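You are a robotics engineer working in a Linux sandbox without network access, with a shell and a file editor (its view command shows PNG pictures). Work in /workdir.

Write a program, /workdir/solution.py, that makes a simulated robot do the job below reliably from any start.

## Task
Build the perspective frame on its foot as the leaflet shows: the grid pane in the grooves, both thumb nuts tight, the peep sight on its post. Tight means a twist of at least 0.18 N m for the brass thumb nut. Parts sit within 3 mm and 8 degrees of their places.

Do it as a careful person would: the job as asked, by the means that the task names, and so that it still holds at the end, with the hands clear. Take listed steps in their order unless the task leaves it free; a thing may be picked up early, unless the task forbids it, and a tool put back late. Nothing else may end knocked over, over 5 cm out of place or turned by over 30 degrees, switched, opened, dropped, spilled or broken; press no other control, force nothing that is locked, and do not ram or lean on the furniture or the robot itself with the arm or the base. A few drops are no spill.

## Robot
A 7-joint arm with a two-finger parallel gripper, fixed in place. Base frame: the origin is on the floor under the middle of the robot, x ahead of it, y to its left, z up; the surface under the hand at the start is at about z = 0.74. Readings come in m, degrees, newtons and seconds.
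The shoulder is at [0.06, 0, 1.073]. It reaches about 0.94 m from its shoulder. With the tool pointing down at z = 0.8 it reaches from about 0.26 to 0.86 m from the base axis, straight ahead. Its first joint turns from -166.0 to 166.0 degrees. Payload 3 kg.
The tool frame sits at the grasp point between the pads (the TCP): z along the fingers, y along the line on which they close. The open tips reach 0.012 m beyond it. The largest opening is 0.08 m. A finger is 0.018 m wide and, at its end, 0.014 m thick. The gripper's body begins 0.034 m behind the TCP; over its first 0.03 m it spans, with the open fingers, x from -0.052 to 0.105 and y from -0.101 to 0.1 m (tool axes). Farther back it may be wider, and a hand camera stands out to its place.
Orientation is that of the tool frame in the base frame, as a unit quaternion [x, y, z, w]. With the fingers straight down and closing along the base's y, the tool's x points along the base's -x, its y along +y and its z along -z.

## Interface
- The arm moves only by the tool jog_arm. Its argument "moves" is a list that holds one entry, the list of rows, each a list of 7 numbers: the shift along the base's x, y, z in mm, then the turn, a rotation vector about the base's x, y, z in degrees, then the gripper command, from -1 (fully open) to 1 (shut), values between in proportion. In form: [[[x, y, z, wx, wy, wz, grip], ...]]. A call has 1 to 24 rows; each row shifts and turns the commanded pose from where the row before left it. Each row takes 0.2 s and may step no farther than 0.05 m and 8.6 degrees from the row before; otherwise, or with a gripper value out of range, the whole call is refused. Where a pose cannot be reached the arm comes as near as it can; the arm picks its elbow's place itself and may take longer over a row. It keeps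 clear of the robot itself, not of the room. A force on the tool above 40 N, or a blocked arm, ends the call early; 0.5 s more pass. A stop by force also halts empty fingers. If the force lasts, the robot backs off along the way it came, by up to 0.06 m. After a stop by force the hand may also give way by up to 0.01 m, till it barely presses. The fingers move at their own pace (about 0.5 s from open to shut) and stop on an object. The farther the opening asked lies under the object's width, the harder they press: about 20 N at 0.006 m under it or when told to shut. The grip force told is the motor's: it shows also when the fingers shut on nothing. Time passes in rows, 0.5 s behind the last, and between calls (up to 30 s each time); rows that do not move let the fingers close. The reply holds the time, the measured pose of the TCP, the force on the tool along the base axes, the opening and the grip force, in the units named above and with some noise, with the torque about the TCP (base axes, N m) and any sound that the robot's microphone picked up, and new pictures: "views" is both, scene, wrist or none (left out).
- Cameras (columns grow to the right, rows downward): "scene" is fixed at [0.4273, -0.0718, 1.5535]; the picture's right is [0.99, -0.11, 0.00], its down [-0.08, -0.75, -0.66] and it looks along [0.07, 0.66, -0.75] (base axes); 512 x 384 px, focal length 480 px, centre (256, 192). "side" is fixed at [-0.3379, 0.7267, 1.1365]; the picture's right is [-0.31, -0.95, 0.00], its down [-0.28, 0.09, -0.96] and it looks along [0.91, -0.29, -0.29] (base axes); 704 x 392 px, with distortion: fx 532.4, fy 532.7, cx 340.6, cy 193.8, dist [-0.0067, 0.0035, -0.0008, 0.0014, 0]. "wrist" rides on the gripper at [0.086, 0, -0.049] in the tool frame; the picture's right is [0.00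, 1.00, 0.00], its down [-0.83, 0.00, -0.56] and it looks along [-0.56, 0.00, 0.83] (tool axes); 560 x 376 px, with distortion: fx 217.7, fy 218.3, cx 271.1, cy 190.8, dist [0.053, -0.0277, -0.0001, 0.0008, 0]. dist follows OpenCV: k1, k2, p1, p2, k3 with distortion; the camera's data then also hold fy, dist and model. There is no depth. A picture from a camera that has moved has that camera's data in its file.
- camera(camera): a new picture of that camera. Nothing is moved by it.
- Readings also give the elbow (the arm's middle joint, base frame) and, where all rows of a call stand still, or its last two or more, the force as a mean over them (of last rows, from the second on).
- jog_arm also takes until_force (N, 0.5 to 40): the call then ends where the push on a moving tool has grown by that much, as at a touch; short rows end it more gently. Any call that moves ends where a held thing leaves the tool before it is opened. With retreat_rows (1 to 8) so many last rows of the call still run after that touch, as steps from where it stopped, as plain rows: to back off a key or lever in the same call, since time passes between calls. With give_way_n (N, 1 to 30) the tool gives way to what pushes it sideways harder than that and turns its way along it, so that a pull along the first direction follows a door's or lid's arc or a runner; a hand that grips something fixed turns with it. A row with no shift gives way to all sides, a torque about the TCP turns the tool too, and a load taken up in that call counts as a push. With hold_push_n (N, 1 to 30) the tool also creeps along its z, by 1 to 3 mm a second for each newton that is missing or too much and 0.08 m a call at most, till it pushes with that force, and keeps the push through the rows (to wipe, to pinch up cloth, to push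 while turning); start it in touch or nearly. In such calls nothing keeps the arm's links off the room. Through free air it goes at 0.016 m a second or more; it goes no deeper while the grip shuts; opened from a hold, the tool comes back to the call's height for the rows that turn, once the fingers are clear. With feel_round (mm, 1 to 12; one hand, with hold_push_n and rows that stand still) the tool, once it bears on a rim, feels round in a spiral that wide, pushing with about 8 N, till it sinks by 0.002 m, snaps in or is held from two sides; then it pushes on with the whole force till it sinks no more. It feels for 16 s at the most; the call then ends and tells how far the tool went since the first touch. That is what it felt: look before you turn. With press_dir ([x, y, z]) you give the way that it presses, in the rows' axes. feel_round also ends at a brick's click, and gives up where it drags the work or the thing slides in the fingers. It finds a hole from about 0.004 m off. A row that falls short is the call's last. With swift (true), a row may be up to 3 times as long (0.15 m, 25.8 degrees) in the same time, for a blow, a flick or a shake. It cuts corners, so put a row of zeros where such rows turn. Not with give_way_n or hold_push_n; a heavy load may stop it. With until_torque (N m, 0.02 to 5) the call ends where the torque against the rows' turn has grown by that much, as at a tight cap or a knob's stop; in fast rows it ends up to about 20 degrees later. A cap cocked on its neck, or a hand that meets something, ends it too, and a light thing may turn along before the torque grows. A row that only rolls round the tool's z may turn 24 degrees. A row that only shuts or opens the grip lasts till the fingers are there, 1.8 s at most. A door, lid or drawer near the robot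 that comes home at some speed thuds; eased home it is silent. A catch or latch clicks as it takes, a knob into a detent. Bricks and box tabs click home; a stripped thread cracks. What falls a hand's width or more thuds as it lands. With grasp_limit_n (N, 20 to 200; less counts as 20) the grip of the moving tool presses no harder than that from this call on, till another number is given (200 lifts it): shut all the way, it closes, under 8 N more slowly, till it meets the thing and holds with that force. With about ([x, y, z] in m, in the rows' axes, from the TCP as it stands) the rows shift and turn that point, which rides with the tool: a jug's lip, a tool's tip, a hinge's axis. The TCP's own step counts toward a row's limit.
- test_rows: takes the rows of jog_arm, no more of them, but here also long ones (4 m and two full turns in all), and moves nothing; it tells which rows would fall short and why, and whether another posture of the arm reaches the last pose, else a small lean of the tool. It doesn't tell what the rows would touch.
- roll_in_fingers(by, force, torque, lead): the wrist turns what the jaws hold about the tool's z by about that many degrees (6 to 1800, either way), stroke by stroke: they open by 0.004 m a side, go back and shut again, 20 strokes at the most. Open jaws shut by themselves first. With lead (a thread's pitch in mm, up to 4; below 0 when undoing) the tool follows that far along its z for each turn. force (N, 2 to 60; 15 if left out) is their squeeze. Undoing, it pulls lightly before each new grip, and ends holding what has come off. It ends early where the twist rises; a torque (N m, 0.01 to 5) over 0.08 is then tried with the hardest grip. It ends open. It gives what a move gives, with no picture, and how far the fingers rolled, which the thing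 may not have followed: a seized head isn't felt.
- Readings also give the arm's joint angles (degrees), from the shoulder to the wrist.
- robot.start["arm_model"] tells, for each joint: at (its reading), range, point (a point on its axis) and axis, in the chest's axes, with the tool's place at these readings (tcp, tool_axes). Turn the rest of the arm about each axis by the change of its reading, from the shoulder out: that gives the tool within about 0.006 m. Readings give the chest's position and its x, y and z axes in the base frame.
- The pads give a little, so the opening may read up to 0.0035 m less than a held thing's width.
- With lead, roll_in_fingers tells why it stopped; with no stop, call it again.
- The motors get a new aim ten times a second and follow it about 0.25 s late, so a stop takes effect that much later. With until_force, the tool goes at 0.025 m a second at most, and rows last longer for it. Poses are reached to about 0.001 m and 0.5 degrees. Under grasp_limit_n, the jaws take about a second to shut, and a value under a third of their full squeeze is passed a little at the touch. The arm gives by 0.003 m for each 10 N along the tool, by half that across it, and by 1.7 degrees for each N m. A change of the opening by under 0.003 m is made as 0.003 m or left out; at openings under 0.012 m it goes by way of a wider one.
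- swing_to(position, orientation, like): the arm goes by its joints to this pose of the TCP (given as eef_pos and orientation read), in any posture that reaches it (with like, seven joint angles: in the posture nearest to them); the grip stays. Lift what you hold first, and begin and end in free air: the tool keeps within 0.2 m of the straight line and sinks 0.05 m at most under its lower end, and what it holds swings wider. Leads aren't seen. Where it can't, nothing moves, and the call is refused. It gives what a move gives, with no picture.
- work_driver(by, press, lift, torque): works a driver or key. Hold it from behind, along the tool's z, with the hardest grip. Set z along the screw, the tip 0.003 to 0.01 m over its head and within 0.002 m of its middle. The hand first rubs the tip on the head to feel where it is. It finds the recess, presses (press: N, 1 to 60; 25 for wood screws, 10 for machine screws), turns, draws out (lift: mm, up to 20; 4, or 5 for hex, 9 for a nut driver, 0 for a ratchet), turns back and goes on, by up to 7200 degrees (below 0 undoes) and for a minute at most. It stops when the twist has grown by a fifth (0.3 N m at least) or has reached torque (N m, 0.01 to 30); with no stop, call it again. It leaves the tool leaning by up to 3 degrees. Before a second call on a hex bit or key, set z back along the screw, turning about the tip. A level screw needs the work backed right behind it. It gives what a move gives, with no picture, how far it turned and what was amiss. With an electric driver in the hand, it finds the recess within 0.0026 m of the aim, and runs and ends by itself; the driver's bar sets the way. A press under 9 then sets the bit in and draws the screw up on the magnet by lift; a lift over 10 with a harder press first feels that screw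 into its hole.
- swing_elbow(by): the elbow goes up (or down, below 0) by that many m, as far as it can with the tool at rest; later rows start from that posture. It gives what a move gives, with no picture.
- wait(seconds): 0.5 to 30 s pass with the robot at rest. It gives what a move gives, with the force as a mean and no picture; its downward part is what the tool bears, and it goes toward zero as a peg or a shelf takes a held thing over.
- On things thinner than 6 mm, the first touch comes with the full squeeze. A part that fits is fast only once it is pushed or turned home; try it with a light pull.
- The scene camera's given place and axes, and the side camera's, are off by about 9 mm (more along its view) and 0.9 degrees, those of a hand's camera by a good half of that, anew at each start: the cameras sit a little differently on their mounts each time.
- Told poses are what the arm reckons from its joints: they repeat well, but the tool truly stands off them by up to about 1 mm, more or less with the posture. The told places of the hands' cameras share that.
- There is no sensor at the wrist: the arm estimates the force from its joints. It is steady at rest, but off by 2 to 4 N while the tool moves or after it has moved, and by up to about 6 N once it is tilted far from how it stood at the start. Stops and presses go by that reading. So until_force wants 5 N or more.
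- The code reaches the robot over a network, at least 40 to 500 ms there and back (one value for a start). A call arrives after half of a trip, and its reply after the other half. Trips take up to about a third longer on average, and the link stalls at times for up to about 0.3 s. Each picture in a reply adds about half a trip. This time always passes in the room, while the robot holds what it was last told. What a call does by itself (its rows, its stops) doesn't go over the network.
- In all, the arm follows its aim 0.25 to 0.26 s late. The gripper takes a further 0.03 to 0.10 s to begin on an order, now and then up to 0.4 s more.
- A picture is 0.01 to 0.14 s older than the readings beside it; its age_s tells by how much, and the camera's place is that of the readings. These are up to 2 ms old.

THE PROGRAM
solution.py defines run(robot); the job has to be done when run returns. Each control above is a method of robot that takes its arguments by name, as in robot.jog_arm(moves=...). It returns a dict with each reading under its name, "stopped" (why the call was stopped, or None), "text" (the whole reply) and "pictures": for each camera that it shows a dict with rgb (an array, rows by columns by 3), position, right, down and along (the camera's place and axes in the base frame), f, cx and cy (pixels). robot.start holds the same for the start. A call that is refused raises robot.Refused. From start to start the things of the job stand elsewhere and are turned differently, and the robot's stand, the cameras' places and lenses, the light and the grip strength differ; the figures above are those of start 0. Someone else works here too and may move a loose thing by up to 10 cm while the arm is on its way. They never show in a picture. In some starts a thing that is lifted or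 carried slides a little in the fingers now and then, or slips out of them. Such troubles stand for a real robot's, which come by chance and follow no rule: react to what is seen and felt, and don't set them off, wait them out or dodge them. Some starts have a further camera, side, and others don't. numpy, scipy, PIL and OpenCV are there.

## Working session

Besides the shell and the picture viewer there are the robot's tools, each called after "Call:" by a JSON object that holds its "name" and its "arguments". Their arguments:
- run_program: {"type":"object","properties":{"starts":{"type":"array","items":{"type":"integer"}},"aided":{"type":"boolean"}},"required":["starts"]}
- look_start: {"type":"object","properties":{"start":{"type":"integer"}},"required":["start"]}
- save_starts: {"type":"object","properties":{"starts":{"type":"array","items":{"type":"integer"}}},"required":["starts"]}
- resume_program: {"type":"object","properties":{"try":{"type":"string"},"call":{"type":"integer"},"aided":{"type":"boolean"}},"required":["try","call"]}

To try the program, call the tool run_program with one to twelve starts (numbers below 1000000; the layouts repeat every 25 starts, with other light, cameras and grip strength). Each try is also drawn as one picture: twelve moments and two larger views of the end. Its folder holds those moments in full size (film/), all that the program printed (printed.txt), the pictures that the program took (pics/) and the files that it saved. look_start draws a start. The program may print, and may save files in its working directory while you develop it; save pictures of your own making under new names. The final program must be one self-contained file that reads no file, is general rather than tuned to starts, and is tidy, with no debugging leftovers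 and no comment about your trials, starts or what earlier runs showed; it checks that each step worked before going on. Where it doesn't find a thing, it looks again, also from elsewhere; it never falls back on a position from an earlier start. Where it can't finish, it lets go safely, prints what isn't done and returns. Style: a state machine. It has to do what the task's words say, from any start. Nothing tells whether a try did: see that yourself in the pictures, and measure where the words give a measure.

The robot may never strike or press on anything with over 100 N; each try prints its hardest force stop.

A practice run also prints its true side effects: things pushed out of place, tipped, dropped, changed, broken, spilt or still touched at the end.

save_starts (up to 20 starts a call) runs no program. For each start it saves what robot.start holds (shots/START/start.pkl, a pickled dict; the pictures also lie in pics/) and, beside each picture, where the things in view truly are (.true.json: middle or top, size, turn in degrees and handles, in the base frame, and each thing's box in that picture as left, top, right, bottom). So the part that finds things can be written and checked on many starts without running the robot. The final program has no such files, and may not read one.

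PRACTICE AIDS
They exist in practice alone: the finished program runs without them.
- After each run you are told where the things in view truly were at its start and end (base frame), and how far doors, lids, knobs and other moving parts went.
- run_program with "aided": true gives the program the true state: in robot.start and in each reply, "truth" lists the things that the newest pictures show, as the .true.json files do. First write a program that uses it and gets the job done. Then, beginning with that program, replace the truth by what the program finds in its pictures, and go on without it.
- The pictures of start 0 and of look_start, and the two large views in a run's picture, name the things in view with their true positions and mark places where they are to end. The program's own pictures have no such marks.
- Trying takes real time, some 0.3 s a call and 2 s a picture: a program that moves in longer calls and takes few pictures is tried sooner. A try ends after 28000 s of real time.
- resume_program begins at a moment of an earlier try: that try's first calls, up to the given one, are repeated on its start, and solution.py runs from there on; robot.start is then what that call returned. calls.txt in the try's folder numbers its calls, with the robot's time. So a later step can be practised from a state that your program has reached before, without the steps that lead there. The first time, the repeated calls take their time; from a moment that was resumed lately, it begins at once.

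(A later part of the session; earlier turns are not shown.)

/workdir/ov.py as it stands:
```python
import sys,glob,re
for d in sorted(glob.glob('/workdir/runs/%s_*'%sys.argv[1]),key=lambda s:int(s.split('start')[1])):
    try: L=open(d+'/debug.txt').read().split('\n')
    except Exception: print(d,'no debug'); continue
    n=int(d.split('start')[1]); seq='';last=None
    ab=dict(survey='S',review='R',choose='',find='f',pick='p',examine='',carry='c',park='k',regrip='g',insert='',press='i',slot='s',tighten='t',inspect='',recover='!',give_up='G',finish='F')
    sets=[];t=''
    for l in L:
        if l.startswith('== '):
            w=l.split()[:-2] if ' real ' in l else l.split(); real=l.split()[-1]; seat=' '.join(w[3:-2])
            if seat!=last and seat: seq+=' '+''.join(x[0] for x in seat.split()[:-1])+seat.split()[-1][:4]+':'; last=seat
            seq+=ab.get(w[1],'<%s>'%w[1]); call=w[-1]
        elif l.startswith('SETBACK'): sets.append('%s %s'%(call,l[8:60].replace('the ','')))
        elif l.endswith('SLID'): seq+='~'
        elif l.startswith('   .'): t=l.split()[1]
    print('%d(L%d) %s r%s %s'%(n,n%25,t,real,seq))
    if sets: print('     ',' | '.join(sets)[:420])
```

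Call:
{"name": "run_program", "arguments": {"starts": [325,329,336,337,338,340,341,342,343,346,347,349], "aided": true}}

```text
start 325: the program ran to its end; ended at 860 s after 239 calls; force stops 0; side effects: none; picture: runs/034_start325/film.png
truly, at the start (base frame, m): lipped sill middle [0.378, 0.675, 0.761], turned 45.0 degrees; head rail middle [0.332, 0.721, 0.758], turned 45.0 degrees; grooved stile middle [0.249, 0.734, 0.807], turned -45.0 degrees; grooved stile middle [0.32, 0.804, 0.807], turned -45.0 degrees; grid pane middle [0.732, 0.449, 0.81], turned -45.0 degrees; sight post middle [0.64, 0.414, 0.791], turned -45.0 degrees; peep sight middle [0.418, 0.343, 0.746], turned 133.0 degrees; brass thumb nut middle [0.668, 0.352, 0.759], turned 158.0 degrees; brass thumb nut middle [0.656, 0.281, 0.759], turned 149.0 degrees; frame foot middle [0.499, 0.555, 0.835], turned -45.0 degrees; frame parts board middle [0.499, 0.555, 0.757], turned -45.0 degrees
truly, at the end (base frame, m): lipped sill middle [0.541, 0.597, 0.785], turned -45.0 degrees; head rail middle [0.541, 0.597, 0.904], turned -45.0 degrees; grooved stile middle [0.479, 0.659, 0.843], turned -45.0 degrees; grooved stile middle [0.603, 0.535, 0.843], turned 135.0 degrees; grid pane middle [0.541, 0.597, 0.842], turned 135.0 degrees; sight post middle [0.451, 0.506, 0.797], turned -45.0 degrees; peep sight middle [0.451, 0.507, 0.844], turned -44.0 degrees; brass thumb nut middle [0.605, 0.534, 0.917], turned 142.0 degrees; brass thumb nut middle [0.477, 0.661, 0.917], turned 152.0 degrees; frame foot middle [0.498, 0.555, 0.835], turned -45.0 degrees; frame parts board middle [0.499, 0.555, 0.757], turned -45.0 degrees; perspective frame leaflet middle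 [0.691, 0.748, 0.873], turned -45.0 degrees
The frame is built.

start 329: the program ran to its end; ended at 1251 s after 292 calls; force stops 0; side effects: none; picture: runs/034_start329/film.png
truly, at the start (base frame, m): lipped sill middle [0.407, 0.66, 0.761], turned -129.0 degrees; head rail middle [0.379, 0.716, 0.758], turned 45.0 degrees; grooved stile middle [0.32, 0.734, 0.807], turned -45.0 degrees; grooved stile middle [0.391, 0.804, 0.807], turned -45.0 degrees; grid pane middle [0.803, 0.449, 0.81], turned -45.0 degrees; sight post middle [0.711, 0.414, 0.791], turned -45.0 degrees; peep sight middle [0.779, 0.296, 0.774], turned -92.0 degrees; brass thumb nut middle [0.73, 0.268, 0.759], turned -43.0 degrees; brass thumb nut middle [0.5, 0.409, 0.759], turned -152.0 degrees; frame foot middle [0.569, 0.555, 0.835], turned -45.0 degrees; frame parts board middle [0.569, 0.555, 0.757], turned -45.0 degrees
truly, at the end (base frame, m): lipped sill middle [0.61, 0.597, 0.785], turned -45.0 degrees; head rail middle [0.61, 0.598, 0.904], turned 135.0 degrees; grooved stile middle [0.548, 0.659, 0.843], turned -43.0 degrees; grooved stile middle [0.672, 0.536, 0.843], turned 133.0 degrees; grid pane middle [0.61, 0.598, 0.842], turned -45.0 degrees; sight post middle [0.519, 0.507, 0.797], turned -45.0 degrees; peep sight middle [0.52, 0.507, 0.844], turned -45.0 degrees; brass thumb nut middle [0.546, 0.661, 0.917], turned -48.0 degrees; brass thumb nut middle [0.673, 0.533, 0.917], turned 162.0 degrees; frame foot middle [0.567, 0.555, 0.835], turned -45.0 degrees; frame parts board middle [0.569, 0.555, 0.757], turned -45.0 degrees; perspective frame leaflet middle [0.756, 0.742, 0.873], turned -45.0 degrees
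The frame is built.

start 336: the program ran to its end; ended at 1288 s after 394 calls; force stops 0; side effects: none; picture: runs/034_start336/film.png
truly, at the start (base frame, m): lipped sill middle [0.378, 0.675, 0.761], turned 45.0 degrees; head rail middle [0.242, 0.573, 0.754], turned 145.0 degrees; grooved stile middle [0.249, 0.734, 0.807], turned -45.0 degrees; grooved stile middle [0.32, 0.804, 0.807], turned -45.0 degrees; grid pane middle [0.732, 0.449, 0.81], turned -45.0 degrees; sight post middle [0.64, 0.414, 0.791], turned -45.0 degrees; peep sight middle [0.672, 0.378, 0.774], turned -145.0 degrees; brass thumb nut middle [0.538, 0.309, 0.759], turned 175.0 degrees; brass thumb nut middle [0.445, 0.376, 0.752], turned 160.0 degrees; frame foot middle [0.499, 0.555, 0.835], turned -45.0 degrees; frame parts board middle [0.499, 0.555, 0.757], turned -45.0 degrees
truly, at the end (base frame, m): lipped sill middle [0.541, 0.597, 0.785], turned -46.0 degrees; head rail middle [0.541, 0.598, 0.904], turned 135.0 degrees; grooved stile middle [0.48, 0.66, 0.843], turned -45.0 degrees; grooved stile middle [0.603, 0.535, 0.843], turned 135.0 degrees; grid pane middle [0.542, 0.597, 0.842], turned 134.0 degrees; sight post middle [0.45, 0.507, 0.797], turned -45.0 degrees; peep sight middle [0.45, 0.508, 0.844], turned 134.0 degrees; brass thumb nut middle [0.478, 0.661, 0.917], turned 166.0 degrees; brass thumb nut middle [0.604, 0.533, 0.917], turned 32.0 degrees; frame foot middle [0.498, 0.555, 0.835], turned -45.0 degrees; frame parts board middle [0.499, 0.555, 0.757], turned -45.0 degrees; perspective frame leaflet middle [0.686, 0.742, 0.873], turned -45.0 degrees
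The frame is built.

start 337: the program ran to its end; ended at 832 s after 223 calls; force stops 0; side effects: none; picture: runs/034_start337/film.png
truly, at the start (base frame, m): lipped sill middle [0.449, 0.605, 0.761], turned 45.0 degrees; head rail middle [0.315, 0.557, 0.758], turned 43.0 degrees; grooved stile middle [0.32, 0.663, 0.807], turned -45.0 degrees; grooved stile middle [0.391, 0.734, 0.807], turned -45.0 degrees; grid pane middle [0.803, 0.378, 0.81], turned -45.0 degrees; sight post middle [0.711, 0.343, 0.791], turned -45.0 degrees; peep sight middle [0.563, 0.23, 0.746], turned -46.0 degrees; brass thumb nut middle [0.555, 0.322, 0.759], turned 59.0 degrees; brass thumb nut middle [0.628, 0.193, 0.75], turned 169.0 degrees
truly, at the end (base frame, m): lipped sill middle [0.611, 0.527, 0.785], turned -45.0 degrees; head rail middle [0.611, 0.527, 0.904], turned -45.0 degrees; grooved stile middle [0.549, 0.589, 0.843], turned -45.0 degrees; grooved stile middle [0.673, 0.464, 0.843], turned 136.0 degrees; grid pane middle [0.61, 0.527, 0.842], turned -45.0 degrees; sight post middle [0.52, 0.436, 0.797], turned -45.0 degrees; peep sight middle [0.521, 0.436, 0.844], turned 135.0 degrees; brass thumb nut middle [0.675, 0.463, 0.917], turned 26.0 degrees; brass thumb nut middle [0.547, 0.59, 0.917], turned -110.0 degrees; frame foot middle [0.569, 0.484, 0.835], turned -45.0 degrees; frame parts board middle [0.569, 0.484, 0.757], turned -45.0 degrees; perspective frame leaflet middle [0.768, 0.676, 0.873], turned -45.0 degrees
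The frame is built.

start 338: the program ran to its end; ended at 1383 s after 316 calls; force stops 0; side effects: none; picture: runs/034_start338/film.png
truly, at the start (base frame, m): lipped sill middle [0.414, 0.64, 0.761], turned 45.0 degrees; head rail middle [0.345, 0.658, 0.758], turned -132.0 degrees; grooved stile middle [0.285, 0.698, 0.807], turned -45.0 degrees; grooved stile middle [0.355, 0.769, 0.807], turned -45.0 degrees; grid pane middle [0.767, 0.414, 0.81], turned -45.0 degrees; sight post middle [0.675, 0.378, 0.791], turned -45.0 degrees; peep sight middle [0.606, 0.255, 0.774], turned -92.0 degrees; brass thumb nut middle [0.539, 0.276, 0.749], turned -179.0 degrees; brass thumb nut middle [0.773, 0.258, 0.748], turned -48.0 degrees; frame foot middle [0.534, 0.52, 0.835], turned -45.0 degrees
truly, at the end (base frame, m): lipped sill middle [0.576, 0.563, 0.785], turned -45.0 degrees; head rail middle [0.576, 0.562, 0.904], turned 135.0 degrees; grooved stile middle [0.514, 0.625, 0.843], turned -45.0 degrees; grooved stile middle [0.638, 0.501, 0.843], turned 136.0 degrees; grid pane middle [0.575, 0.563, 0.842], turned -45.0 degrees; sight post middle [0.485, 0.472, 0.797], turned -45.0 degrees; peep sight middle [0.485, 0.472, 0.844], turned -45.0 degrees; brass thumb nut middle [0.639, 0.499, 0.917], turned -156.0 degrees; brass thumb nut middle [0.512, 0.626, 0.917], turned 135.0 degrees; frame foot middle [0.533, 0.52, 0.835], turned -45.0 degrees; frame parts board middle [0.534, 0.52, 0.757], turned -45.0 degrees; perspective frame leaflet middle [0.738, 0.704, 0.873], turned -45.0 degrees
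The frame is built.

start 340: the program ran to its end; ended at 968 s after 261 calls; force stops 0; side effects: none; picture: runs/034_start340/film.png
truly, at the start (base frame, m): lipped sill middle [0.409, 0.588, 0.761], turned -158.0 degrees; head rail middle [0.413, 0.785, 0.758], turned -42.0 degrees; grooved stile middle [0.32, 0.663, 0.807], turned -45.0 degrees; grooved stile middle [0.391, 0.734, 0.807], turned -45.0 degrees; grid pane middle [0.803, 0.378, 0.81], turned -45.0 degrees; sight post middle [0.711, 0.343, 0.791], turned -45.0 degrees; peep sight middle [0.552, 0.316, 0.774], turned -36.0 degrees; brass thumb nut middle [0.717, 0.267, 0.759], turned 96.0 degrees; brass thumb nut middle [0.762, 0.352, 0.759], turned 91.0 degrees
truly, at the end (base frame, m): lipped sill middle [0.612, 0.527, 0.785], turned 135.0 degrees; head rail middle [0.613, 0.527, 0.904], turned -45.0 degrees; grooved stile middle [0.55, 0.589, 0.843], turned -45.0 degrees; grooved stile middle [0.674, 0.465, 0.843], turned 136.0 degrees; grid pane middle [0.612, 0.526, 0.842], turned -45.0 degrees; sight post middle [0.522, 0.437, 0.797], turned -45.0 degrees; peep sight middle [0.521, 0.437, 0.844], turned -45.0 degrees; brass thumb nut middle [0.549, 0.591, 0.917], turned 85.0 degrees; brass thumb nut middle [0.676, 0.463, 0.917], turned 77.0 degrees; frame foot middle [0.57, 0.485, 0.835], turned -45.0 degrees; frame parts board middle [0.569, 0.484, 0.757], turned -45.0 degrees; perspective frame leaflet middle [0.757, 0.681, 0.873], turned -45.0 degrees
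The frame is built.

start 341: the program ran to its end; ended at 935 s after 255 calls; force stops 0; side effects: none; picture: runs/034_start341/film.png
truly, at the start (base frame, m): lipped sill middle [0.402, 0.699, 0.761], turned 32.0 degrees; head rail middle [0.332, 0.721, 0.758], turned 45.0 degrees; grooved stile middle [0.249, 0.734, 0.807], turned -45.0 degrees; grooved stile middle [0.32, 0.804, 0.807], turned -45.0 degrees; grid pane middle [0.732, 0.449, 0.81], turned -45.0 degrees; sight post middle [0.64, 0.414, 0.791], turned -45.0 degrees; peep sight middle [0.439, 0.414, 0.774], turned -162.0 degrees; brass thumb nut middle [0.771, 0.333, 0.752], turned 93.0 degrees; brass thumb nut middle [0.619, 0.291, 0.759], turned -118.0 degrees; frame foot middle [0.499, 0.555, 0.835], turned -45.0 degrees; frame parts board middle [0.499, 0.555, 0.757], turned -45.0 degrees
truly, at the end (base frame, m): lipped sill middle [0.542, 0.598, 0.785], turned -45.0 degrees; head rail middle [0.542, 0.598, 0.904], turned -45.0 degrees; grooved stile middle [0.479, 0.659, 0.843], turned -45.0 degrees; grooved stile middle [0.604, 0.537, 0.843], turned 135.0 degrees; grid pane middle [0.541, 0.598, 0.842], turned -45.0 degrees; sight post middle [0.452, 0.507, 0.797], turned -45.0 degrees; peep sight middle [0.452, 0.507, 0.844], turned 135.0 degrees; brass thumb nut middle [0.478, 0.661, 0.917], turned -124.0 degrees; brass thumb nut middle [0.605, 0.534, 0.917], turned -129.0 degrees; frame foot middle [0.499, 0.555, 0.835], turned -45.0 degrees; frame parts board middle [0.499, 0.555, 0.757], turned -45.0 degrees; perspective frame leaflet middle [0.673, 0.76, 0.873], turned -45.0 degrees
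The frame is built.

start 342: the program ran to its end; ended at 859 s after 232 calls; force stops 0; side effects: none; picture: runs/034_start342/film.png
truly, at the start (base frame, m): lipped sill middle [0.52, 0.534, 0.761], turned 45.0 degrees; head rail middle [0.474, 0.58, 0.758], turned 45.0 degrees; grooved stile middle [0.391, 0.592, 0.807], turned -45.0 degrees; grooved stile middle [0.461, 0.663, 0.807], turned -45.0 degrees; grid pane middle [0.873, 0.308, 0.81], turned -45.0 degrees; sight post middle [0.781, 0.272, 0.791], turned -45.0 degrees; peep sight middle [0.819, 0.188, 0.774], turned 30.0 degrees; brass thumb nut middle [0.781, 0.218, 0.759], turned 81.0 degrees; brass thumb nut middle [0.704, 0.239, 0.759], turned -5.0 degrees
truly, at the end (base frame, m): lipped sill middle [0.682, 0.456, 0.785], turned -45.0 degrees; head rail middle [0.682, 0.456, 0.904], turned -45.0 degrees; grooved stile middle [0.62, 0.518, 0.843], turned -44.0 degrees; grooved stile middle [0.744, 0.394, 0.843], turned 134.0 degrees; grid pane middle [0.682, 0.456, 0.842], turned -45.0 degrees; sight post middle [0.591, 0.366, 0.797], turned -45.0 degrees; peep sight middle [0.591, 0.366, 0.844], turned 135.0 degrees; brass thumb nut middle [0.618, 0.52, 0.917], turned 80.0 degrees; brass thumb nut middle [0.745, 0.392, 0.917], turned -57.0 degrees; frame foot middle [0.639, 0.414, 0.835], turned -45.0 degrees; frame parts board middle [0.64, 0.414, 0.757], turned -45.0 degrees; perspective frame leaflet middle [0.827, 0.601, 0.873], turned -45.0 degrees
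The frame is built.

start 343: the program ran to its end; ended at 829 s after 238 calls; force stops 0; side effects: none; picture: runs/034_start343/film.png
truly, at the start (base frame, m): lipped sill middle [0.343, 0.711, 0.761], turned 45.0 degrees; head rail middle [0.297, 0.757, 0.758], turned 45.0 degrees; grooved stile middle [0.214, 0.769, 0.807], turned -45.0 degrees; grooved stile middle [0.285, 0.84, 0.807], turned -45.0 degrees; grid pane middle [0.696, 0.484, 0.81], turned -45.0 degrees; sight post middle [0.605, 0.449, 0.791], turned -45.0 degrees; peep sight middle [0.67, 0.445, 0.774], turned -75.0 degrees; brass thumb nut middle [0.531, 0.305, 0.759], turned 176.0 degrees; brass thumb nut middle [0.682, 0.342, 0.759], turned 176.0 degrees; frame foot middle [0.463, 0.59, 0.835], turned -45.0 degrees; frame parts board middle [0.463, 0.59, 0.757], turned -45.0 degrees
truly, at the end (base frame, m): lipped sill middle [0.505, 0.633, 0.785], turned -45.0 degrees; head rail middle [0.505, 0.633, 0.904], turned -45.0 degrees; grooved stile middle [0.443, 0.695, 0.843], turned -45.0 degrees; grooved stile middle [0.567, 0.572, 0.843], turned 135.0 degrees; grid pane middle [0.504, 0.634, 0.842], turned 135.0 degrees; sight post middle [0.415, 0.543, 0.797], turned -45.0 degrees; peep sight middle [0.415, 0.543, 0.844], turned -45.0 degrees; brass thumb nut middle [0.441, 0.697, 0.917], turned 174.0 degrees; brass thumb nut middle [0.569, 0.57, 0.917], turned 162.0 degrees; frame foot middle [0.463, 0.591, 0.835], turned -45.0 degrees; frame parts board middle [0.463, 0.59, 0.757], turned -45.0 degrees; perspective frame leaflet middle [0.65, 0.778, 0.873], turned -45.0 degrees
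The frame is built.

start 346: the program ran to its end; ended at 953 s after 294 calls; force stops 0; side effects: none; picture: runs/034_start346/film.png
truly, at the start (base frame, m): lipped sill middle [0.378, 0.675, 0.761], turned 45.0 degrees; head rail middle [0.259, 0.669, 0.758], turned -144.0 degrees; grooved stile middle [0.249, 0.734, 0.807], turned -45.0 degrees; grooved stile middle [0.32, 0.804, 0.807], turned -45.0 degrees; grid pane middle [0.732, 0.449, 0.81], turned -45.0 degrees; sight post middle [0.64, 0.414, 0.791], turned -45.0 degrees; peep sight middle [0.419, 0.366, 0.754], turned 57.0 degrees; brass thumb nut middle [0.758, 0.288, 0.747], turned -63.0 degrees; brass thumb nut middle [0.7, 0.263, 0.752], turned -108.0 degrees; frame foot middle [0.499, 0.555, 0.835], turned -45.0 degrees; frame parts board middle [0.499, 0.555, 0.757], turned -45.0 degrees
truly, at the end (base frame, m): lipped sill middle [0.541, 0.597, 0.785], turned -45.0 degrees; head rail middle [0.54, 0.598, 0.904], turned 135.0 degrees; grooved stile middle [0.479, 0.659, 0.843], turned -45.0 degrees; grooved stile middle [0.602, 0.536, 0.843], turned 136.0 degrees; grid pane middle [0.541, 0.597, 0.842], turned 135.0 degrees; sight post middle [0.45, 0.507, 0.797], turned -45.0 degrees; peep sight middle [0.45, 0.508, 0.844], turned 135.0 degrees; brass thumb nut middle [0.477, 0.661, 0.917], turned 13.0 degrees; brass thumb nut middle [0.604, 0.534, 0.917], turned -91.0 degrees; frame foot middle [0.498, 0.555, 0.835], turned -45.0 degrees; frame parts board middle [0.499, 0.555, 0.757], turned -45.0 degrees; perspective frame leaflet middle [0.686, 0.742, 0.873], turned -45.0 degrees
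The frame is built.

start 347: the program ran to its end; ended at 1202 s after 331 calls; force stops 1, the hardest at 40 N; side effects: none; picture: runs/034_start347/film.png
truly, at the start (base frame, m): lipped sill middle [0.378, 0.675, 0.761], turned 45.0 degrees; head rail middle [0.332, 0.721, 0.758], turned 45.0 degrees; grooved stile middle [0.249, 0.734, 0.807], turned -45.0 degrees; grooved stile middle [0.32, 0.804, 0.807], turned -45.0 degrees; grid pane middle [0.732, 0.449, 0.81], turned -45.0 degrees; sight post middle [0.64, 0.414, 0.791], turned -45.0 degrees; peep sight middle [0.438, 0.32, 0.746], turned -51.0 degrees; brass thumb nut middle [0.577, 0.244, 0.75], turned -104.0 degrees; brass thumb nut middle [0.674, 0.312, 0.759], turned -153.0 degrees; frame foot middle [0.499, 0.555, 0.835], turned -45.0 degrees; frame parts board middle [0.499, 0.555, 0.757], turned -45.0 degrees
truly, at the end (base frame, m): lipped sill middle [0.541, 0.598, 0.785], turned -45.0 degrees; head rail middle [0.541, 0.598, 0.904], turned -45.0 degrees; grooved stile middle [0.48, 0.66, 0.843], turned -44.0 degrees; grooved stile middle [0.603, 0.535, 0.843], turned 135.0 degrees; grid pane middle [0.541, 0.598, 0.842], turned 135.0 degrees; sight post middle [0.451, 0.508, 0.797], turned -45.0 degrees; peep sight middle [0.451, 0.507, 0.844], turned 135.0 degrees; brass thumb nut middle [0.478, 0.662, 0.917], turned -77.0 degrees; brass thumb nut middle [0.605, 0.534, 0.917], turned -149.0 degrees; frame foot middle [0.499, 0.556, 0.835], turned -45.0 degrees; frame parts board middle [0.498, 0.555, 0.757], turned -45.0 degrees; perspective frame leaflet middle [0.68, 0.759, 0.873], turned -45.0 degrees
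The frame is built.

start 349: the program ran to its end; ended at 801 s after 222 calls; force stops 0; side effects: none; picture: runs/034_start349/film.png
truly, at the start (base frame, m): lipped sill middle [0.414, 0.64, 0.761], turned 45.0 degrees; head rail middle [0.395, 0.723, 0.758], turned 42.0 degrees; grooved stile middle [0.285, 0.698, 0.807], turned -45.0 degrees; grooved stile middle [0.355, 0.769, 0.807], turned -45.0 degrees; grid pane middle [0.767, 0.414, 0.81], turned -45.0 degrees; sight post middle [0.675, 0.378, 0.791], turned -45.0 degrees; peep sight middle [0.6, 0.274, 0.774], turned -16.0 degrees; brass thumb nut middle [0.713, 0.276, 0.759], turned 149.0 degrees; brass thumb nut middle [0.684, 0.23, 0.759], turned 26.0 degrees
truly, at the end (base frame, m): lipped sill middle [0.576, 0.563, 0.785], turned -45.0 degrees; head rail middle [0.576, 0.563, 0.904], turned -45.0 degrees; grooved stile middle [0.515, 0.624, 0.843], turned -45.0 degrees; grooved stile middle [0.638, 0.5, 0.843], turned 135.0 degrees; grid pane middle [0.576, 0.562, 0.842], turned -45.0 degrees; sight post middle [0.486, 0.472, 0.797], turned -45.0 degrees; peep sight middle [0.486, 0.472, 0.844], turned -45.0 degrees; brass thumb nut middle [0.64, 0.499, 0.917], turned 128.0 degrees; brass thumb nut middle [0.513, 0.626, 0.917], turned 36.0 degrees; frame foot middle [0.534, 0.52, 0.835], turned -45.0 degrees; frame parts board middle [0.534, 0.52, 0.757], turned -45.0 degrees; perspective frame leaflet middle [0.75, 0.691, 0.873], turned -44.0 degrees
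The frame is built.
```

```bash
cd /workdir; python ov.py 034; cp -r src src_bak_2100; grep -h "ROWS instead" runs/034_*/debug.txt | wc -l; grep -B6 -A4 "passed its limit" runs/034_start347/debug.txt | cut -c1-220
```

```text
325(L0) t860 r1413 S sill:pci rstil:pci lstil:pci gpane:pcs hrail:pci rtnut:pct ltnut:pct post:pci psigh:pckfpci
329(L4) t1251 r1933 S sill:p~ci rstil:pckfp~ci lstil:pci gpane:pcs!gcs!f hrail:pci rtnut:pct ltnut:pct post:pci psigh:pci
      118 grid pane does not go into its grooves  | 141 grid pane does not go into its grooves 
336(L11) t1288 r1969 S sill:pci rstil:pci lstil:pci gpane:pcs hrail:p!Rfp!Rfpci rtnut:pck!Rfpct ltnut:pct post:pci!ci!kfpci psigh:pci
      112 head rail slipped out of fingers  | 148 head rail slipped out of fingers  | 212 thumb nut slipped out of fingers  | 314 post does not go in  | 328 post does not go in 
337(L12) t832 r1430 S sill:pci rstil:pci lstil:pci gpane:pcs hrail:pci rtnut:pct ltnut:pct post:pci psigh:pci
338(L13) t1383 r2093 S sill:pci rstil:pci lstil:pci gpane:pcs hrail:p!Rfpci rtnut:pct ltnut:p~ckfpct post:pci psigh:pci
      111 head rail slipped out of fingers 
340(L15) t968 r1517 S sill:pci rstil:pci lstil:pc!Rfpci gpane:pcs hrail:p~ci rtnut:pct ltnut:pc~ct post:pci psigh:pci
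      71 stile slipped out of fingers 
341(L16) t935 r1500 S sill:pci rstil:pci lstil:pci gpane:pcs hrail:pci rtnut:pct ltnut:pfpckfpct post:pci psigh:pci
342(L17) t859 r1540 S sill:pci rstil:pci lstil:pci gpane:pcs hrail:pci rtnut:pct ltnut:pct post:pci psigh:pci
343(L18) t829 r1458 S sill:pci rstil:pckfpci lstil:pci gpane:pcs hrail:pci rtnut:pct ltnut:pct post:pci psigh:pci
346(L21) t952 r1504 S sill:pci rstil:pci lstil:pci gpane:pcs hrail:pci rtnut:pct ltnut:pckfpckfpckfpct post:pci psigh:pci
347(L22) t1202 r1857 S sill:pci rstil:pci lstil:pci gpane:pcs hrail:pci rtnut:pct ltnut:pc~ct!Rfpt!Rfpt post:pci psigh:pckfpci
      180 left thumb nut does not get tight  | 225 left thumb nut does not get tight 
349(L24) t801 r1342 S sill:pci rstil:pci lstil:pci gpane:pcs hrail:pci rtnut:pct ltnut:pct post:pci psigh:pci
3
   .186 t648 [-89.2  59.1 198.3] F [0.5 0.2 1.1] T [ 0.15  0.05 -0.06] op 36.1 0 q [ 48  54  16  57 -10  70 -14]  
   .187 t649 [-88.5  59.8 197.2] F [0.6 0.6 1.2] T [0.16 0.05 0.  ] op 36.1 0 q [ 48  54  16  57 -10  70 -14]  
   .188 t679 [-89.5  59.8 196.3] F [0.4 0.6 1.5] T [ 0.07 -0.13 -0.17] op 40.9 0 q [ 58  53  -2  56   5  70 100]  ['fingers rolled: 480.0', 'strokes: 4']
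  rolled ['fingers rolled: 480.0', 'strokes: 4'] off [-1.  -0.   2.9] op 40.9
   .189 t680 [-89.5  59.8 196.3] F [0.6 0.7 1.6] T [ 0.07 -0.11 -0.17] op 36.1 0 q [ 58  53  -2  56   5  70 100]  
   .190 t681 [-89.5  59.8 196.3] F [0.6 0.6 1.6] T [ 0.07 -0.11 -0.17] op 36.1 0 q [ 58  53  -2  56   5  70 100]  
   .191 t778 [-90.3  58.4 197.8] F [0.6 0.8 2.3] T [ 0.05 -0.12 -0.07] op 0.0 24 q [ 43  56  26  56 -19  72 -82] the force on the tool passed its limit at 40 N (the readings are from after the stop); the ['stopped: the f
  rolled ['stopped: the force on the tool passed its limit at 40 N (the readings are from after the s', 'fingers rolled: 377.0', 'strokes: 8'] off [-1.8 -1.4  4.4] op 0.0
   .192 t779 [-90.3  58.4 197.7] F [0.8 1.3 1. ] T [-0.02 -0.12 -0.05] op 36.1 0 q [ 43  56  26  56 -19  72 -82]  
   .193 t779 [-90.1  58.3 242.2] F [1.5 0.6 0.9] T [ 0.16 -0.04 -0.29] op 36.1 0 q [ 44  55  26  52 -18  77 -82]  
SETBACK the left thumb nut does not get tight 
== recover the left thumb nut call 193 real 1302
```

View /workdir/runs/034_start347/film.png

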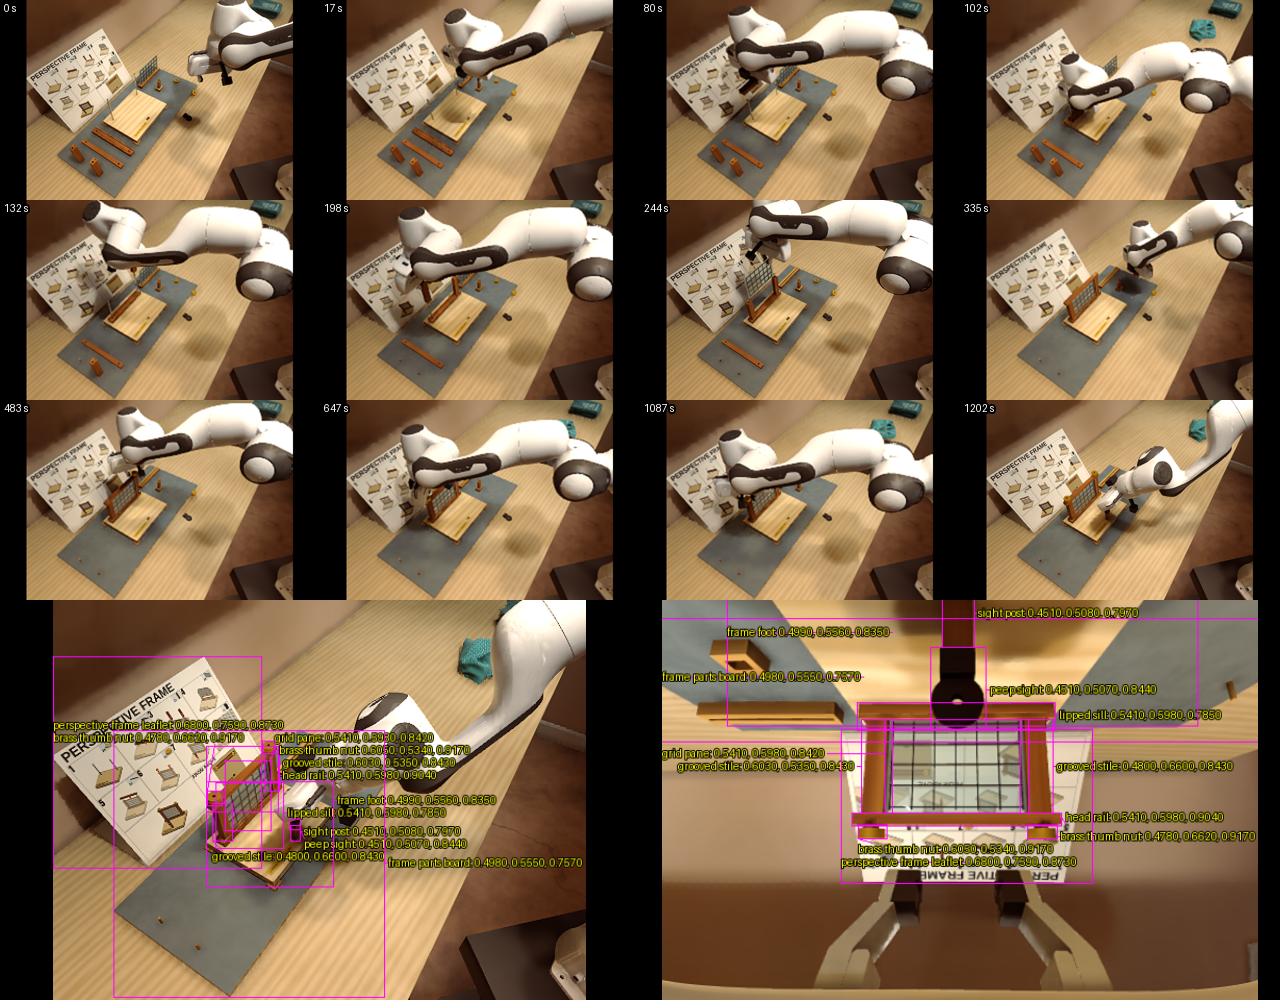

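```bash
cd /workdir; sed -n '/== pick the left thumb/,/== pick the post/p' runs/034_start347/debug.txt | grep -v "^   \.\|guess\|truth.*\(sill\|rail\|stile\|pane\|foot\|leaf\)" | cut -c1-190; echo; sed -n '/== pick the post/,/== pick the peep/p' runs/034_start336/debug.txt | grep -v "^   \." | cut -c1-170
```

```text
== pick the left thumb nut call 161 real 1024
  picking 7.6 (275.5,-170.9,20.8) z[-0.    0.51 -0.86] x79 grasp [ 0.  0. 19.] 0.0273 0.045 
  refit 0.82 0.81 [0.11 0.20 0.15 | -0.04 0.21 -0.53] [0.11 0.39 0.23 | 0.26 -0.19 0.04]
  opening 26.0
== examine the left thumb nut call 170 real 1042
      truth brass thumb nut [ 275.2 -164.6   55. ] yaw -60 tilt 30
  hold 0.86 [0.01 0.16 -0.02 | -0.12 -0.05 -0.00] slid 0.87 [0.19 0.14 -0.18 | -0.54 -0.09 -0.02] 
== carry the left thumb nut call 171 real 1044
  seating 0 0.036 (-89.1,60.1,190.0) z[-0. -0. -1.] x-154
      truth brass thumb nut [-90.   59.8 196. ] yaw 62 tilt 3
  hold 0.02 [-0.00 -0.01 -0.04 | -0.00 -0.01 -0.00] slid 0.86 [0.30 0.25 3.28 | 0.04 -2.96 -0.03] SLID
  foot 0.93 147 [0.22 0.03 -0.04 | -0.01 -0.05 -0.04]
== carry the left thumb nut call 175 real 1055
  seating 0 0.036 (-88.5,59.7,193.2) z[-0.05  0.   -1.  ] x180
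      truth brass thumb nut [-89.3  59.1 199. ] yaw 36 tilt 0
  hold 0.87 [0.01 0.01 0.06 | 0.01 -0.04 -0.00] slid 0.88 [-0.21 0.03 0.26 | 0.06 -0.17 -0.02] 
  foot 0.94 139 [-0.05 0.11 0.06 | -0.01 0.00 -0.06]
== insert the left thumb nut call 179 real 1062
  over     [-0.26 0.35 0.00 | -0.09 0.05 0.07] h 13.1 (5.1) lean 0.0 t 567 F [1.1 1.2 1. ] 
== tighten the left thumb nut call 180 real 1063
  lowered  [-0.64 0.04 0.00 | 0.01 0.10 0.07] h 6.5 (-1.5) lean 0.0 t 569 F [ 0.4  0.6 -0.2]  the force on the tool changed by
  rolled ['fingers rolled: 480.0', 'strokes: 4'] off [-0.9 -0.2  6. ] op 40.9
  rolled ['fingers rolled: 480.0', 'strokes: 4'] off [-0.7 -0.7  5. ] op 41.1
  rolled ['fingers rolled: 480.0', 'strokes: 4'] off [-1.  -0.   2.9] op 40.9
  rolled ['stopped: the force on the tool passed its limit at 40 N (the readings are from after the s', 'fingers rolled: 377.0', 'strokes: 8'] off [-1.8 -1.4  4.4] op 0.0
SETBACK the left thumb nut does not get tight 
== recover the left thumb nut call 193 real 1302
== review the left thumb nut call 194 real 1303
      truth brass thumb nut [-91.4  58.4 178. ] yaw -54 tilt 0
      truth brass thumb nut [ 88.2  60.  177. ] yaw -110 tilt 0
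== choose the left thumb nut call 213 real 1332
== find the left thumb nut call 213 real 1332
== choose the left thumb nut call 219 real 1343
== pick the left thumb nut call 219 real 1343
  picking 2.3 (-91.4,58.4,181.3) z[ 0. -0. -1.] x-167 grasp [ 0.  0. 10.] 0.0273 0.045 on course
  refit 0.84 0.80 [-0.07 0.20 -0.01 | 0.20 0.27 1.15] [0.02 0.21 0.03 | -0.00 -0.00 0.18]
  opening 26.2
== tighten the left thumb nut call 225 real 1352
  lowered  [-1.65 -1.51 -0.00 | 0.07 0.01 0.45] h 0.3 (-7.7) lean 0.0 t 838 F [-0.4 -2.3  2.6]  the force on the tool changed by
  rolled ['fingers rolled: 133.0', 'strokes: 4', 'stopped: the twist at the wrist rose to the torque asked for'] off [-6.   1.9 -1. ] op 61.2
  rolled ['fingers rolled: 0.0', 'strokes: 0', 'stopped: the grip shut on nothing'] off [-18.3 -17.8  -2.5] op 0.0
SETBACK the left thumb nut does not get tight 
== recover the left thumb nut call 232 real 1493
== review the left thumb nut call 233 real 1494
      truth brass thumb nut [-90.   59.8 177. ] yaw 61 tilt 0
== choose the left thumb nut call 252 real 1520
== find the left thumb nut call 252 real 1520
== choose the left thumb nut call 258 real 1531
== pick the left thumb nut call 258 real 1531
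  picking 2.3 (-89.7,60.4,180.5) z[ 0.  0. -1.] x-169 grasp [ 0. -0. 10.] 0.0273 0.045 on course
  refit 0.85 0.81 [0.06 0.08 0.05 | -0.13 0.05 0.01] [0.08 0.19 0.05 | 0.00 0.00 0.05]
  opening 27.1
== tighten the left thumb nut call 264 real 1540
  lowered  [0.25 0.35 0.00 | 0.19 0.00 -0.38] h -0.2 (-8.2) lean 0.0 t 968 F [0.4 1.  1.5]  the force on the tool changed by
  rolled ['fingers rolled: 287.0', 'strokes: 7'] off [ 1.7 -1.5  3.1] op 42.5
  rolled ['fingers rolled: 85.0', 'strokes: 2', 'stopped: the twist at the wrist rose to the torque asked for'] off [-8.7 -0.6  0.3] op 42.7
  rolled ['fingers rolled: 47.0', 'strokes: 2', 'stopped: the twist at the wrist rose to the torque asked for'] off [-1.2 -0.3  3.2] op 42.5
== inspect the left thumb nut call 274 real 1733
  foot 0.92 143 [-0.37 0.44 -0.22 | 0.02 -0.00 -0.08]
  inspect 0.89 58 [-0.14 0.07 0.10 | -0.12 0.00 2.35]
== choose the left thumb nut call 275 real 1734
== pick the post call 275 real 1734

== pick the post call 300 real 1663
  picking 0.5 (200.2,-0.1,57.1) z[ 0.  0. -1.] x-179 grasp [-0.  0. 41.] 0.01 0.028 
  refit 0.73 0.72 [0.08 0.30 -0.21 | -0.01 0.12 -0.50] [-0.08 0.20 0.06 | -0.00 -0.00 0.32]
  opening 9.5
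== examine the post call 308 real 1675
      truth sight post [199.6   0.7  88.4] yaw 1 tilt 1
  hold 0.60 [0.00 0.28 0.01 | -0.10 -0.00 0.00] slid 0.60 [0.46 0.30 0.88 | -0.04 -1.51 0.05] 
== carry the post call 309 real 1677
  seating 0 0.019 (-0.0,-68.8,64.0) z[ 0. -0. -1.] x180
      truth sight post [ -0.5 -68.1  80.3] yaw 0 tilt 1
  hold 0.64 [-0.00 0.31 0.00 | -0.04 -0.01 0.01] slid 0.68 [-0.45 0.33 0.00 | 0.00 0.03 0.05] 
  foot 0.90 72 [0.08 0.45 0.13 | 0.02 -0.02 -0.10]
== insert the post call 313 real 1687
  over     [-0.46 -0.01 0.00 | 0.03 0.02 0.17] h 19.4 (5.4) lean 0.1 t 1098 F [-0.8  1.8  0.7] 
== press the post call 314 real 1688
  lowered  [-0.47 -0.14 0.00 | 0.03 0.02 0.02] h 7.1 (-6.9) lean 0.1 t 1100 F [0.1 1.  0.2]  the force on the tool changed by
  wiggled  [-0.34 0.57 0.00 | 0.03 0.02 0.02] h 6.9 (-7.1) lean 0.1 t 1105 F [-1.2 -3.5  5.4] 
  lowered  [-0.38 0.30 0.00 | 0.04 0.28 0.06] h 7.0 (-7.0) lean 0.1 t 1107 F [-1.9 -1.9  0.1]  the force on the tool changed by
  wiggled  [-0.34 0.28 0.00 | 0.03 0.02 0.17] h 7.0 (-7.0) lean 0.1 t 1112 F [-2.5  1.3  2.2] 
  lowered  [-0.27 0.09 -0.00 | -0.14 -0.17 0.06] h 7.1 (-6.9) lean 0.1 t 1114 F [-1.7  0.3  1.1]  the force on the tool changed by
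  felt     [-0.03 -0.13 0.00 | 0.33 -0.10 -0.20] h 6.7 (-7.3) lean 0.1 t 1131 F [3.6 3.5 7.8] 
  lowered  [-0.41 -0.03 0.00 | 0.48 -0.16 -0.09] h 6.8 (-7.2) lean 0.1 t 1132 F [1.6 2.5 1.7]  the force on the tool changed by
SETBACK the post does not go in 
== recover the post call 321 real 1761
== examine the post call 323 real 1767
      truth sight post [ -2.6 -73.  106.3] yaw -1 tilt 0
  hold 0.67 [-0.00 0.34 0.00 | -0.13 0.00 0.01] slid 0.64 [-0.05 0.35 1.16 | -0.14 -0.32 0.06] 
== carry the post call 324 real 1769
  seating 0 0.019 (0.0,-68.4,64.1) z[ 0. -0. -1.] x180
  hold 0.66 [-0.00 0.33 -0.00 | -0.11 -0.02 0.01] slid 0.69 [-0.43 0.30 -0.27 | -0.19 -0.22 0.05] 
  foot 0.90 71 [-0.25 0.14 -0.05 | 0.01 0.00 -0.04]
== insert the post call 327 real 1777
  over     [0.05 -0.42 0.00 | 0.19 0.06 -0.05] h 19.2 (5.2) lean 0.1 t 1143 F [-0.6 -0.1 -1.1] 
== press the post call 328 real 1778
  lowered  [-0.25 0.16 0.00 | 0.19 0.06 -0.05] h 6.7 (-7.3) lean 0.1 t 1146 F [ 0.1 -0.1  0.8]  the force on the tool changed by
  wiggled  [0.16 0.48 0.00 | 0.15 0.16 -0.05] h 6.6 (-7.4) lean 0.1 t 1151 F [-1.7 -0.7  6.9] 
  lowered  [0.34 0.09 0.00 | 0.09 0.01 -0.05] h 6.7 (-7.3) lean 0.1 t 1152 F [-1.8  0.8  0.8]  the force on the tool changed by
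  wiggled  [-0.08 0.36 0.00 | 0.09 0.01 -0.05] h 6.7 (-7.3) lean 0.1 t 1158 F [-0.4  2.3  2.4] 
  lowered  [0.13 0.03 -0.00 | -0.08 -0.18 -0.05] h 6.7 (-7.3) lean 0.1 t 1159 F [-0.6  1.1  1. ]  the force on the tool changed by
  felt     [0.06 0.18 0.00 | 0.33 -0.26 -1.29] h 6.1 (-7.9) lean 0.1 t 1176 F [0.2 3.3 7.9] 
  lowered  [-0.39 0.16 0.00 | 0.19 0.06 -0.31] h 6.3 (-7.7) lean 0.1 t 1178 F [-1.1  3.   2.1]  the force on the tool changed by
SETBACK the post does not go in 
== recover the post call 335 real 1843
== examine the post call 337 real 1850
      truth sight post [ -4.  -73.  107.3] yaw 0 tilt 0
  hold 0.67 [-0.01 0.37 -0.02 | -0.22 -0.01 0.01] slid 0.67 [-0.34 0.35 -0.17 | -0.29 0.05 0.05] 
== park the post call 338 real 1852
  parking True (-199.8,-29.7,53.3) z[ 0.  0. -1.] x-60 (-200.0,-30.0,47.2) z[ 0. -0.  1.] x120
== find the post call 345 real 1870
      truth sight post [-199.2  -29.4   47.3] yaw 120 tilt 0
  guess post ('0.71 0.71', '(-199.2,-29.7,47.4) z[-0.01 -0.    1.  ] x118')
== choose the post call 354 real 1885
== pick the post call 354 real 1885
  picking 0.5 (-199.2,-29.7,53.2) z[ 0.01  0.   -1.  ] x118 grasp [ 0. -0. 41.] 0.01 0.028 
  refit 0.73 0.77 [0.01 0.20 0.18 | 0.35 -0.13 1.14] [-0.13 -0.03 0.04 | 0.00 -0.00 0.53]
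  opening 9.5
== examine the post call 362 real 1896
      truth sight post [-198.5  -30.1   92.3] yaw 119 tilt 0
  hold 0.77 [0.01 0.36 -0.00 | -0.04 -0.01 0.01] slid 0.90 [-0.35 0.35 -0.29 | -0.06 -1.52 0.07] 
== carry the post call 363 real 1898
  seating 0 0.019 (-0.3,-67.5,63.7) z[ 0.  0. -1.] x-0
      truth sight post [ -0.5 -66.7  87.3] yaw 0 tilt 0
  hold 0.72 [-0.01 0.38 -0.06 | -0.06 -0.04 0.01] slid 0.82 [-0.26 0.38 -0.36 | -0.07 -1.45 0.06] 
  foot 0.90 61 [-0.24 -0.23 0.32 | 0.02 0.03 0.04]
== insert the post call 367 real 1911
  over     [0.04 0.71 -0.00 | 0.05 -0.10 0.27] h 19.1 (5.1) lean 0.0 t 1240 F [-0.2  0.5  0.2] 
== press the post call 368 real 1912
  lowered  [0.07 0.49 0.00 | -0.06 -0.15 0.27] h 12.7 (-1.3) lean 0.0 t 1242 F [0.1 0.4 0.5]  the force on the tool changed by
  wiggled  [-0.21 -0.22 0.00 | -0.06 -0.15 0.27] h 9.6 (-4.4) lean 0.0 t 1247 F [-1.8 -0.2  1.1] 
  lowered  [-0.15 -0.14 0.00 | -0.06 -0.15 0.27] h -0.6 (-14.6) lean 0.0 t 1250 F [-0.4 -0.3  6.4] 
== inspect the post call 374 real 1932
      truth sight post [ -0.5 -68.1  57.3] yaw 0 tilt 0
  foot 0.84 84 [0.23 -0.37 0.02 | 0.01 0.00 0.02]
  inspect 0.84 75 [0.09 0.28 -0.28 | 0.09 0.45 -0.13]
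== choose the post call 375 real 1933
== pick the peep sight call 375 real 1933
```

```bash
cd /workdir; sed -n '/== pick the grid/,/== pick the head/p' runs/034_start329/debug.txt | grep -v "^   \.\|truth.*\(sill\|rail\|nut\|sight\|foot\|leaf\)" | cut -c1-170; grep -h "rolled" runs/034_*/debug.txt | grep -c . ; for f in runs/034_*/debug.txt; do echo -n "${f:14:3} "; awk '/== tighten/{printf " | "} /^  rolled/{ match($0,/rolled: [0-9]+/); s=substr($0,RSTART+8,RLENGTH-8); c=($0~/rose to/)?"T":(($0~/stopped/)?"X":""); printf "%s%s ", s, c}' $f; echo; done
```

```text
== pick the grid pane call 103 real 652
  picking 42.9 (190.2,89.8,115.7) z[ 0.13  0.29 -0.95] x0 grasp [-50.   0.  99.] 0.0036000000000000003 0.022 
  refit 0.68 0.44 [-0.19 -0.39 0.28 | -0.12 0.11 0.17] [-0.06 -0.39 -0.05 | 0.00 -0.00 -0.00]
  opening 7.3
== examine the grid pane call 112 real 668
== carry the grid pane call 112 real 668
  seating 6.0 0.014 (50.8,59.2,149.0) z[-0.13  0.04 -0.99] x-180
  ROWS instead [ 33.  65.   4.  47.  -9.  51. -97.] [ 33.  65.   4.  47.  -9.  51. -97.] [41. 34.  0. 54.  8. 89. 86.]
      truth grid pane [  0.2  54.9 229.5] yaw -180 tilt 4
  hold 0.48 [-0.01 0.18 0.21 | -0.24 -0.11 -0.21] slid 0.48 [-0.01 0.18 0.21 | -0.24 -0.11 -0.21] 
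  foot 0.97 164 [0.01 0.11 0.05 | -0.00 0.00 -0.06]
  scene steady 0.65 best 0.68 n37 [0.13 0.00 -0.09 | 0.22 1.45 -0.01]
== slot the grid pane call 118 real 700
  over     [-3.54 -0.11 2.78 | -0.15 2.77 0.14] h 115.5 (5.5) lean 4.0 t 313 F [-0.4 -0.1 -2.2] 
  first    [-3.13 -0.37 2.64 | 0.07 2.62 0.16] h 106.8 (-3.2) lean 3.7 t 319 F [-0.6  0.1 -0. ] 
  pushed   [0.97 -0.21 2.64 | 0.07 2.62 0.16] h 106.8 (-3.2) lean 3.7 t 320 F [-1.4 -1.3 -1.4] 
  second   [0.68 -0.31 0.49 | -0.08 0.30 -0.02] h 105.8 (-4.2) lean 3.7 t 332 F [-0.7  0.6  0.2] 
  entered  [1.44 0.90 0.91 | 0.20 0.91 -0.00] h 101.3 (-8.7) lean 4.3 t 335 F [ 5.6 -5.4  9.2] 
SETBACK the grid pane does not go into its grooves 
== recover the grid pane call 124 real 739
== examine the grid pane call 126 real 745
== regrip the grid pane call 126 real 745
  standing (-0.0,-128.0,12.0) z[-0.  0.  1.] x-0 (-50.4,-128.0,112.4) z[ 0.13 -0.   -0.99] x-0
      truth grid pane [   1.1 -128.2   66.5] yaw 0 tilt 0
  along 0.90
== carry the grid pane call 136 real 770
  seating 6.0 0.014 (7.5,59.4,147.8) z[ 0.    0.04 -1.  ] x-0
  hold 0.31 [-0.01 0.02 0.04 | 0.06 0.00 -0.04] slid 0.31 [-0.01 0.02 0.04 | 0.06 0.00 -0.04] 
  foot 0.96 179 [-0.14 0.07 0.01 | 0.00 0.00 0.05]
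  scene steady 0.66 best 0.66 n79 [0.34 -0.03 -0.67 | 0.09 -0.91 0.01]
== slot the grid pane call 141 real 780
  over     [-2.30 0.13 0.59 | -0.12 2.45 0.04] h 117.2 (7.2) lean 3.8 t 371 F [-1.6 -0.3 -0.2] 
  first    [-2.65 0.32 0.60 | 0.26 2.49 0.04] h 108.7 (-1.3) lean 3.6 t 376 F [-0.6  0.6  1.3] 
  pushed   [1.11 0.67 0.60 | 0.23 2.60 0.14] h 108.5 (-1.5) lean 3.6 t 378 F [-1.7  0.1 -0.1] 
  second   [1.21 0.08 0.19 | 0.18 -0.07 -0.13] h 104.9 (-5.1) lean 3.5 t 390 F [-1.   0.3 -0.8] 
  entered  [-0.16 -4.50 0.26 | -0.83 0.03 0.12] h 95.9 (-14.1) lean 4.7 t 393 F [ 0.9 -4.   0.2] 
  lowered  [-0.05 -4.99 0.28 | -1.04 0.04 0.12] h 94.6 (-15.4) lean 4.6 t 394 F [-0.5 -2.3 -0.4]  the force on the tool changed by
SETBACK the grid pane does not go into its grooves 
== recover the grid pane call 148 real 826
  scene steady 0.64 best 0.66 n76 [-0.45 0.03 0.50 | -0.44 -0.93 -0.03]
== find the grid pane call 151 real 834
      truth grooved stile [ 87.9  60.7 103.6] yaw 178 tilt 0
      truth grid pane [  0.2  60.6 102.5] yaw 0 tilt 0
  guess grid pane ('0.83 0.55', '(-0.0,60.1,103.2) z[ 0. -0.  1.] x-0')
== choose the grid pane call 158 real 850
== choose the grid pane call 158 real 850
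== pick the head rail call 158 real 850
334
325  | 480 480 480 480 254T 100T  | 480 480 480 480 263T 82T 
329  | 480 480 480 371 307 113T 2T  | 480 480 480 389 424 11T 0X 6T 1T 
336  | 480 480 480 480 266T 200 1T 142T  | 480 480 480 480 270T 1T 
337  | 480 480 480 480 346T 0T  | 480 480 480 480 254T 55T 
338  | 480 480 480 480 249T 200 180T 2T  | 480 480 480 480 270T 200 253T 200 443T 200 480 384T 200 480 2T 0T 
340  | 480 480 480 480 256T 103T  | 480 480 480 480 241T 33T 
341  | 480 480 480 480 263T 200 92T 91T  | 480 480 480 480 267T 1T 
342  | 480 480 480 480 260T 53T  | 480 480 480 480 250T 34T 
343  | 480 480 480 480 293T 104T  | 480 480 480 480 263T 1T 
346  | 480 480 480 480 253T 1T  | 480 480 480 480 263T 1T 
347  | 480 480 480 480 254T 106T  | 480 480 480 377X  | 133T 0X  | 287 85T 47T 
349  | 480 480 480 480 265T 1T  | 480 480 480 480 280T 78T 
```

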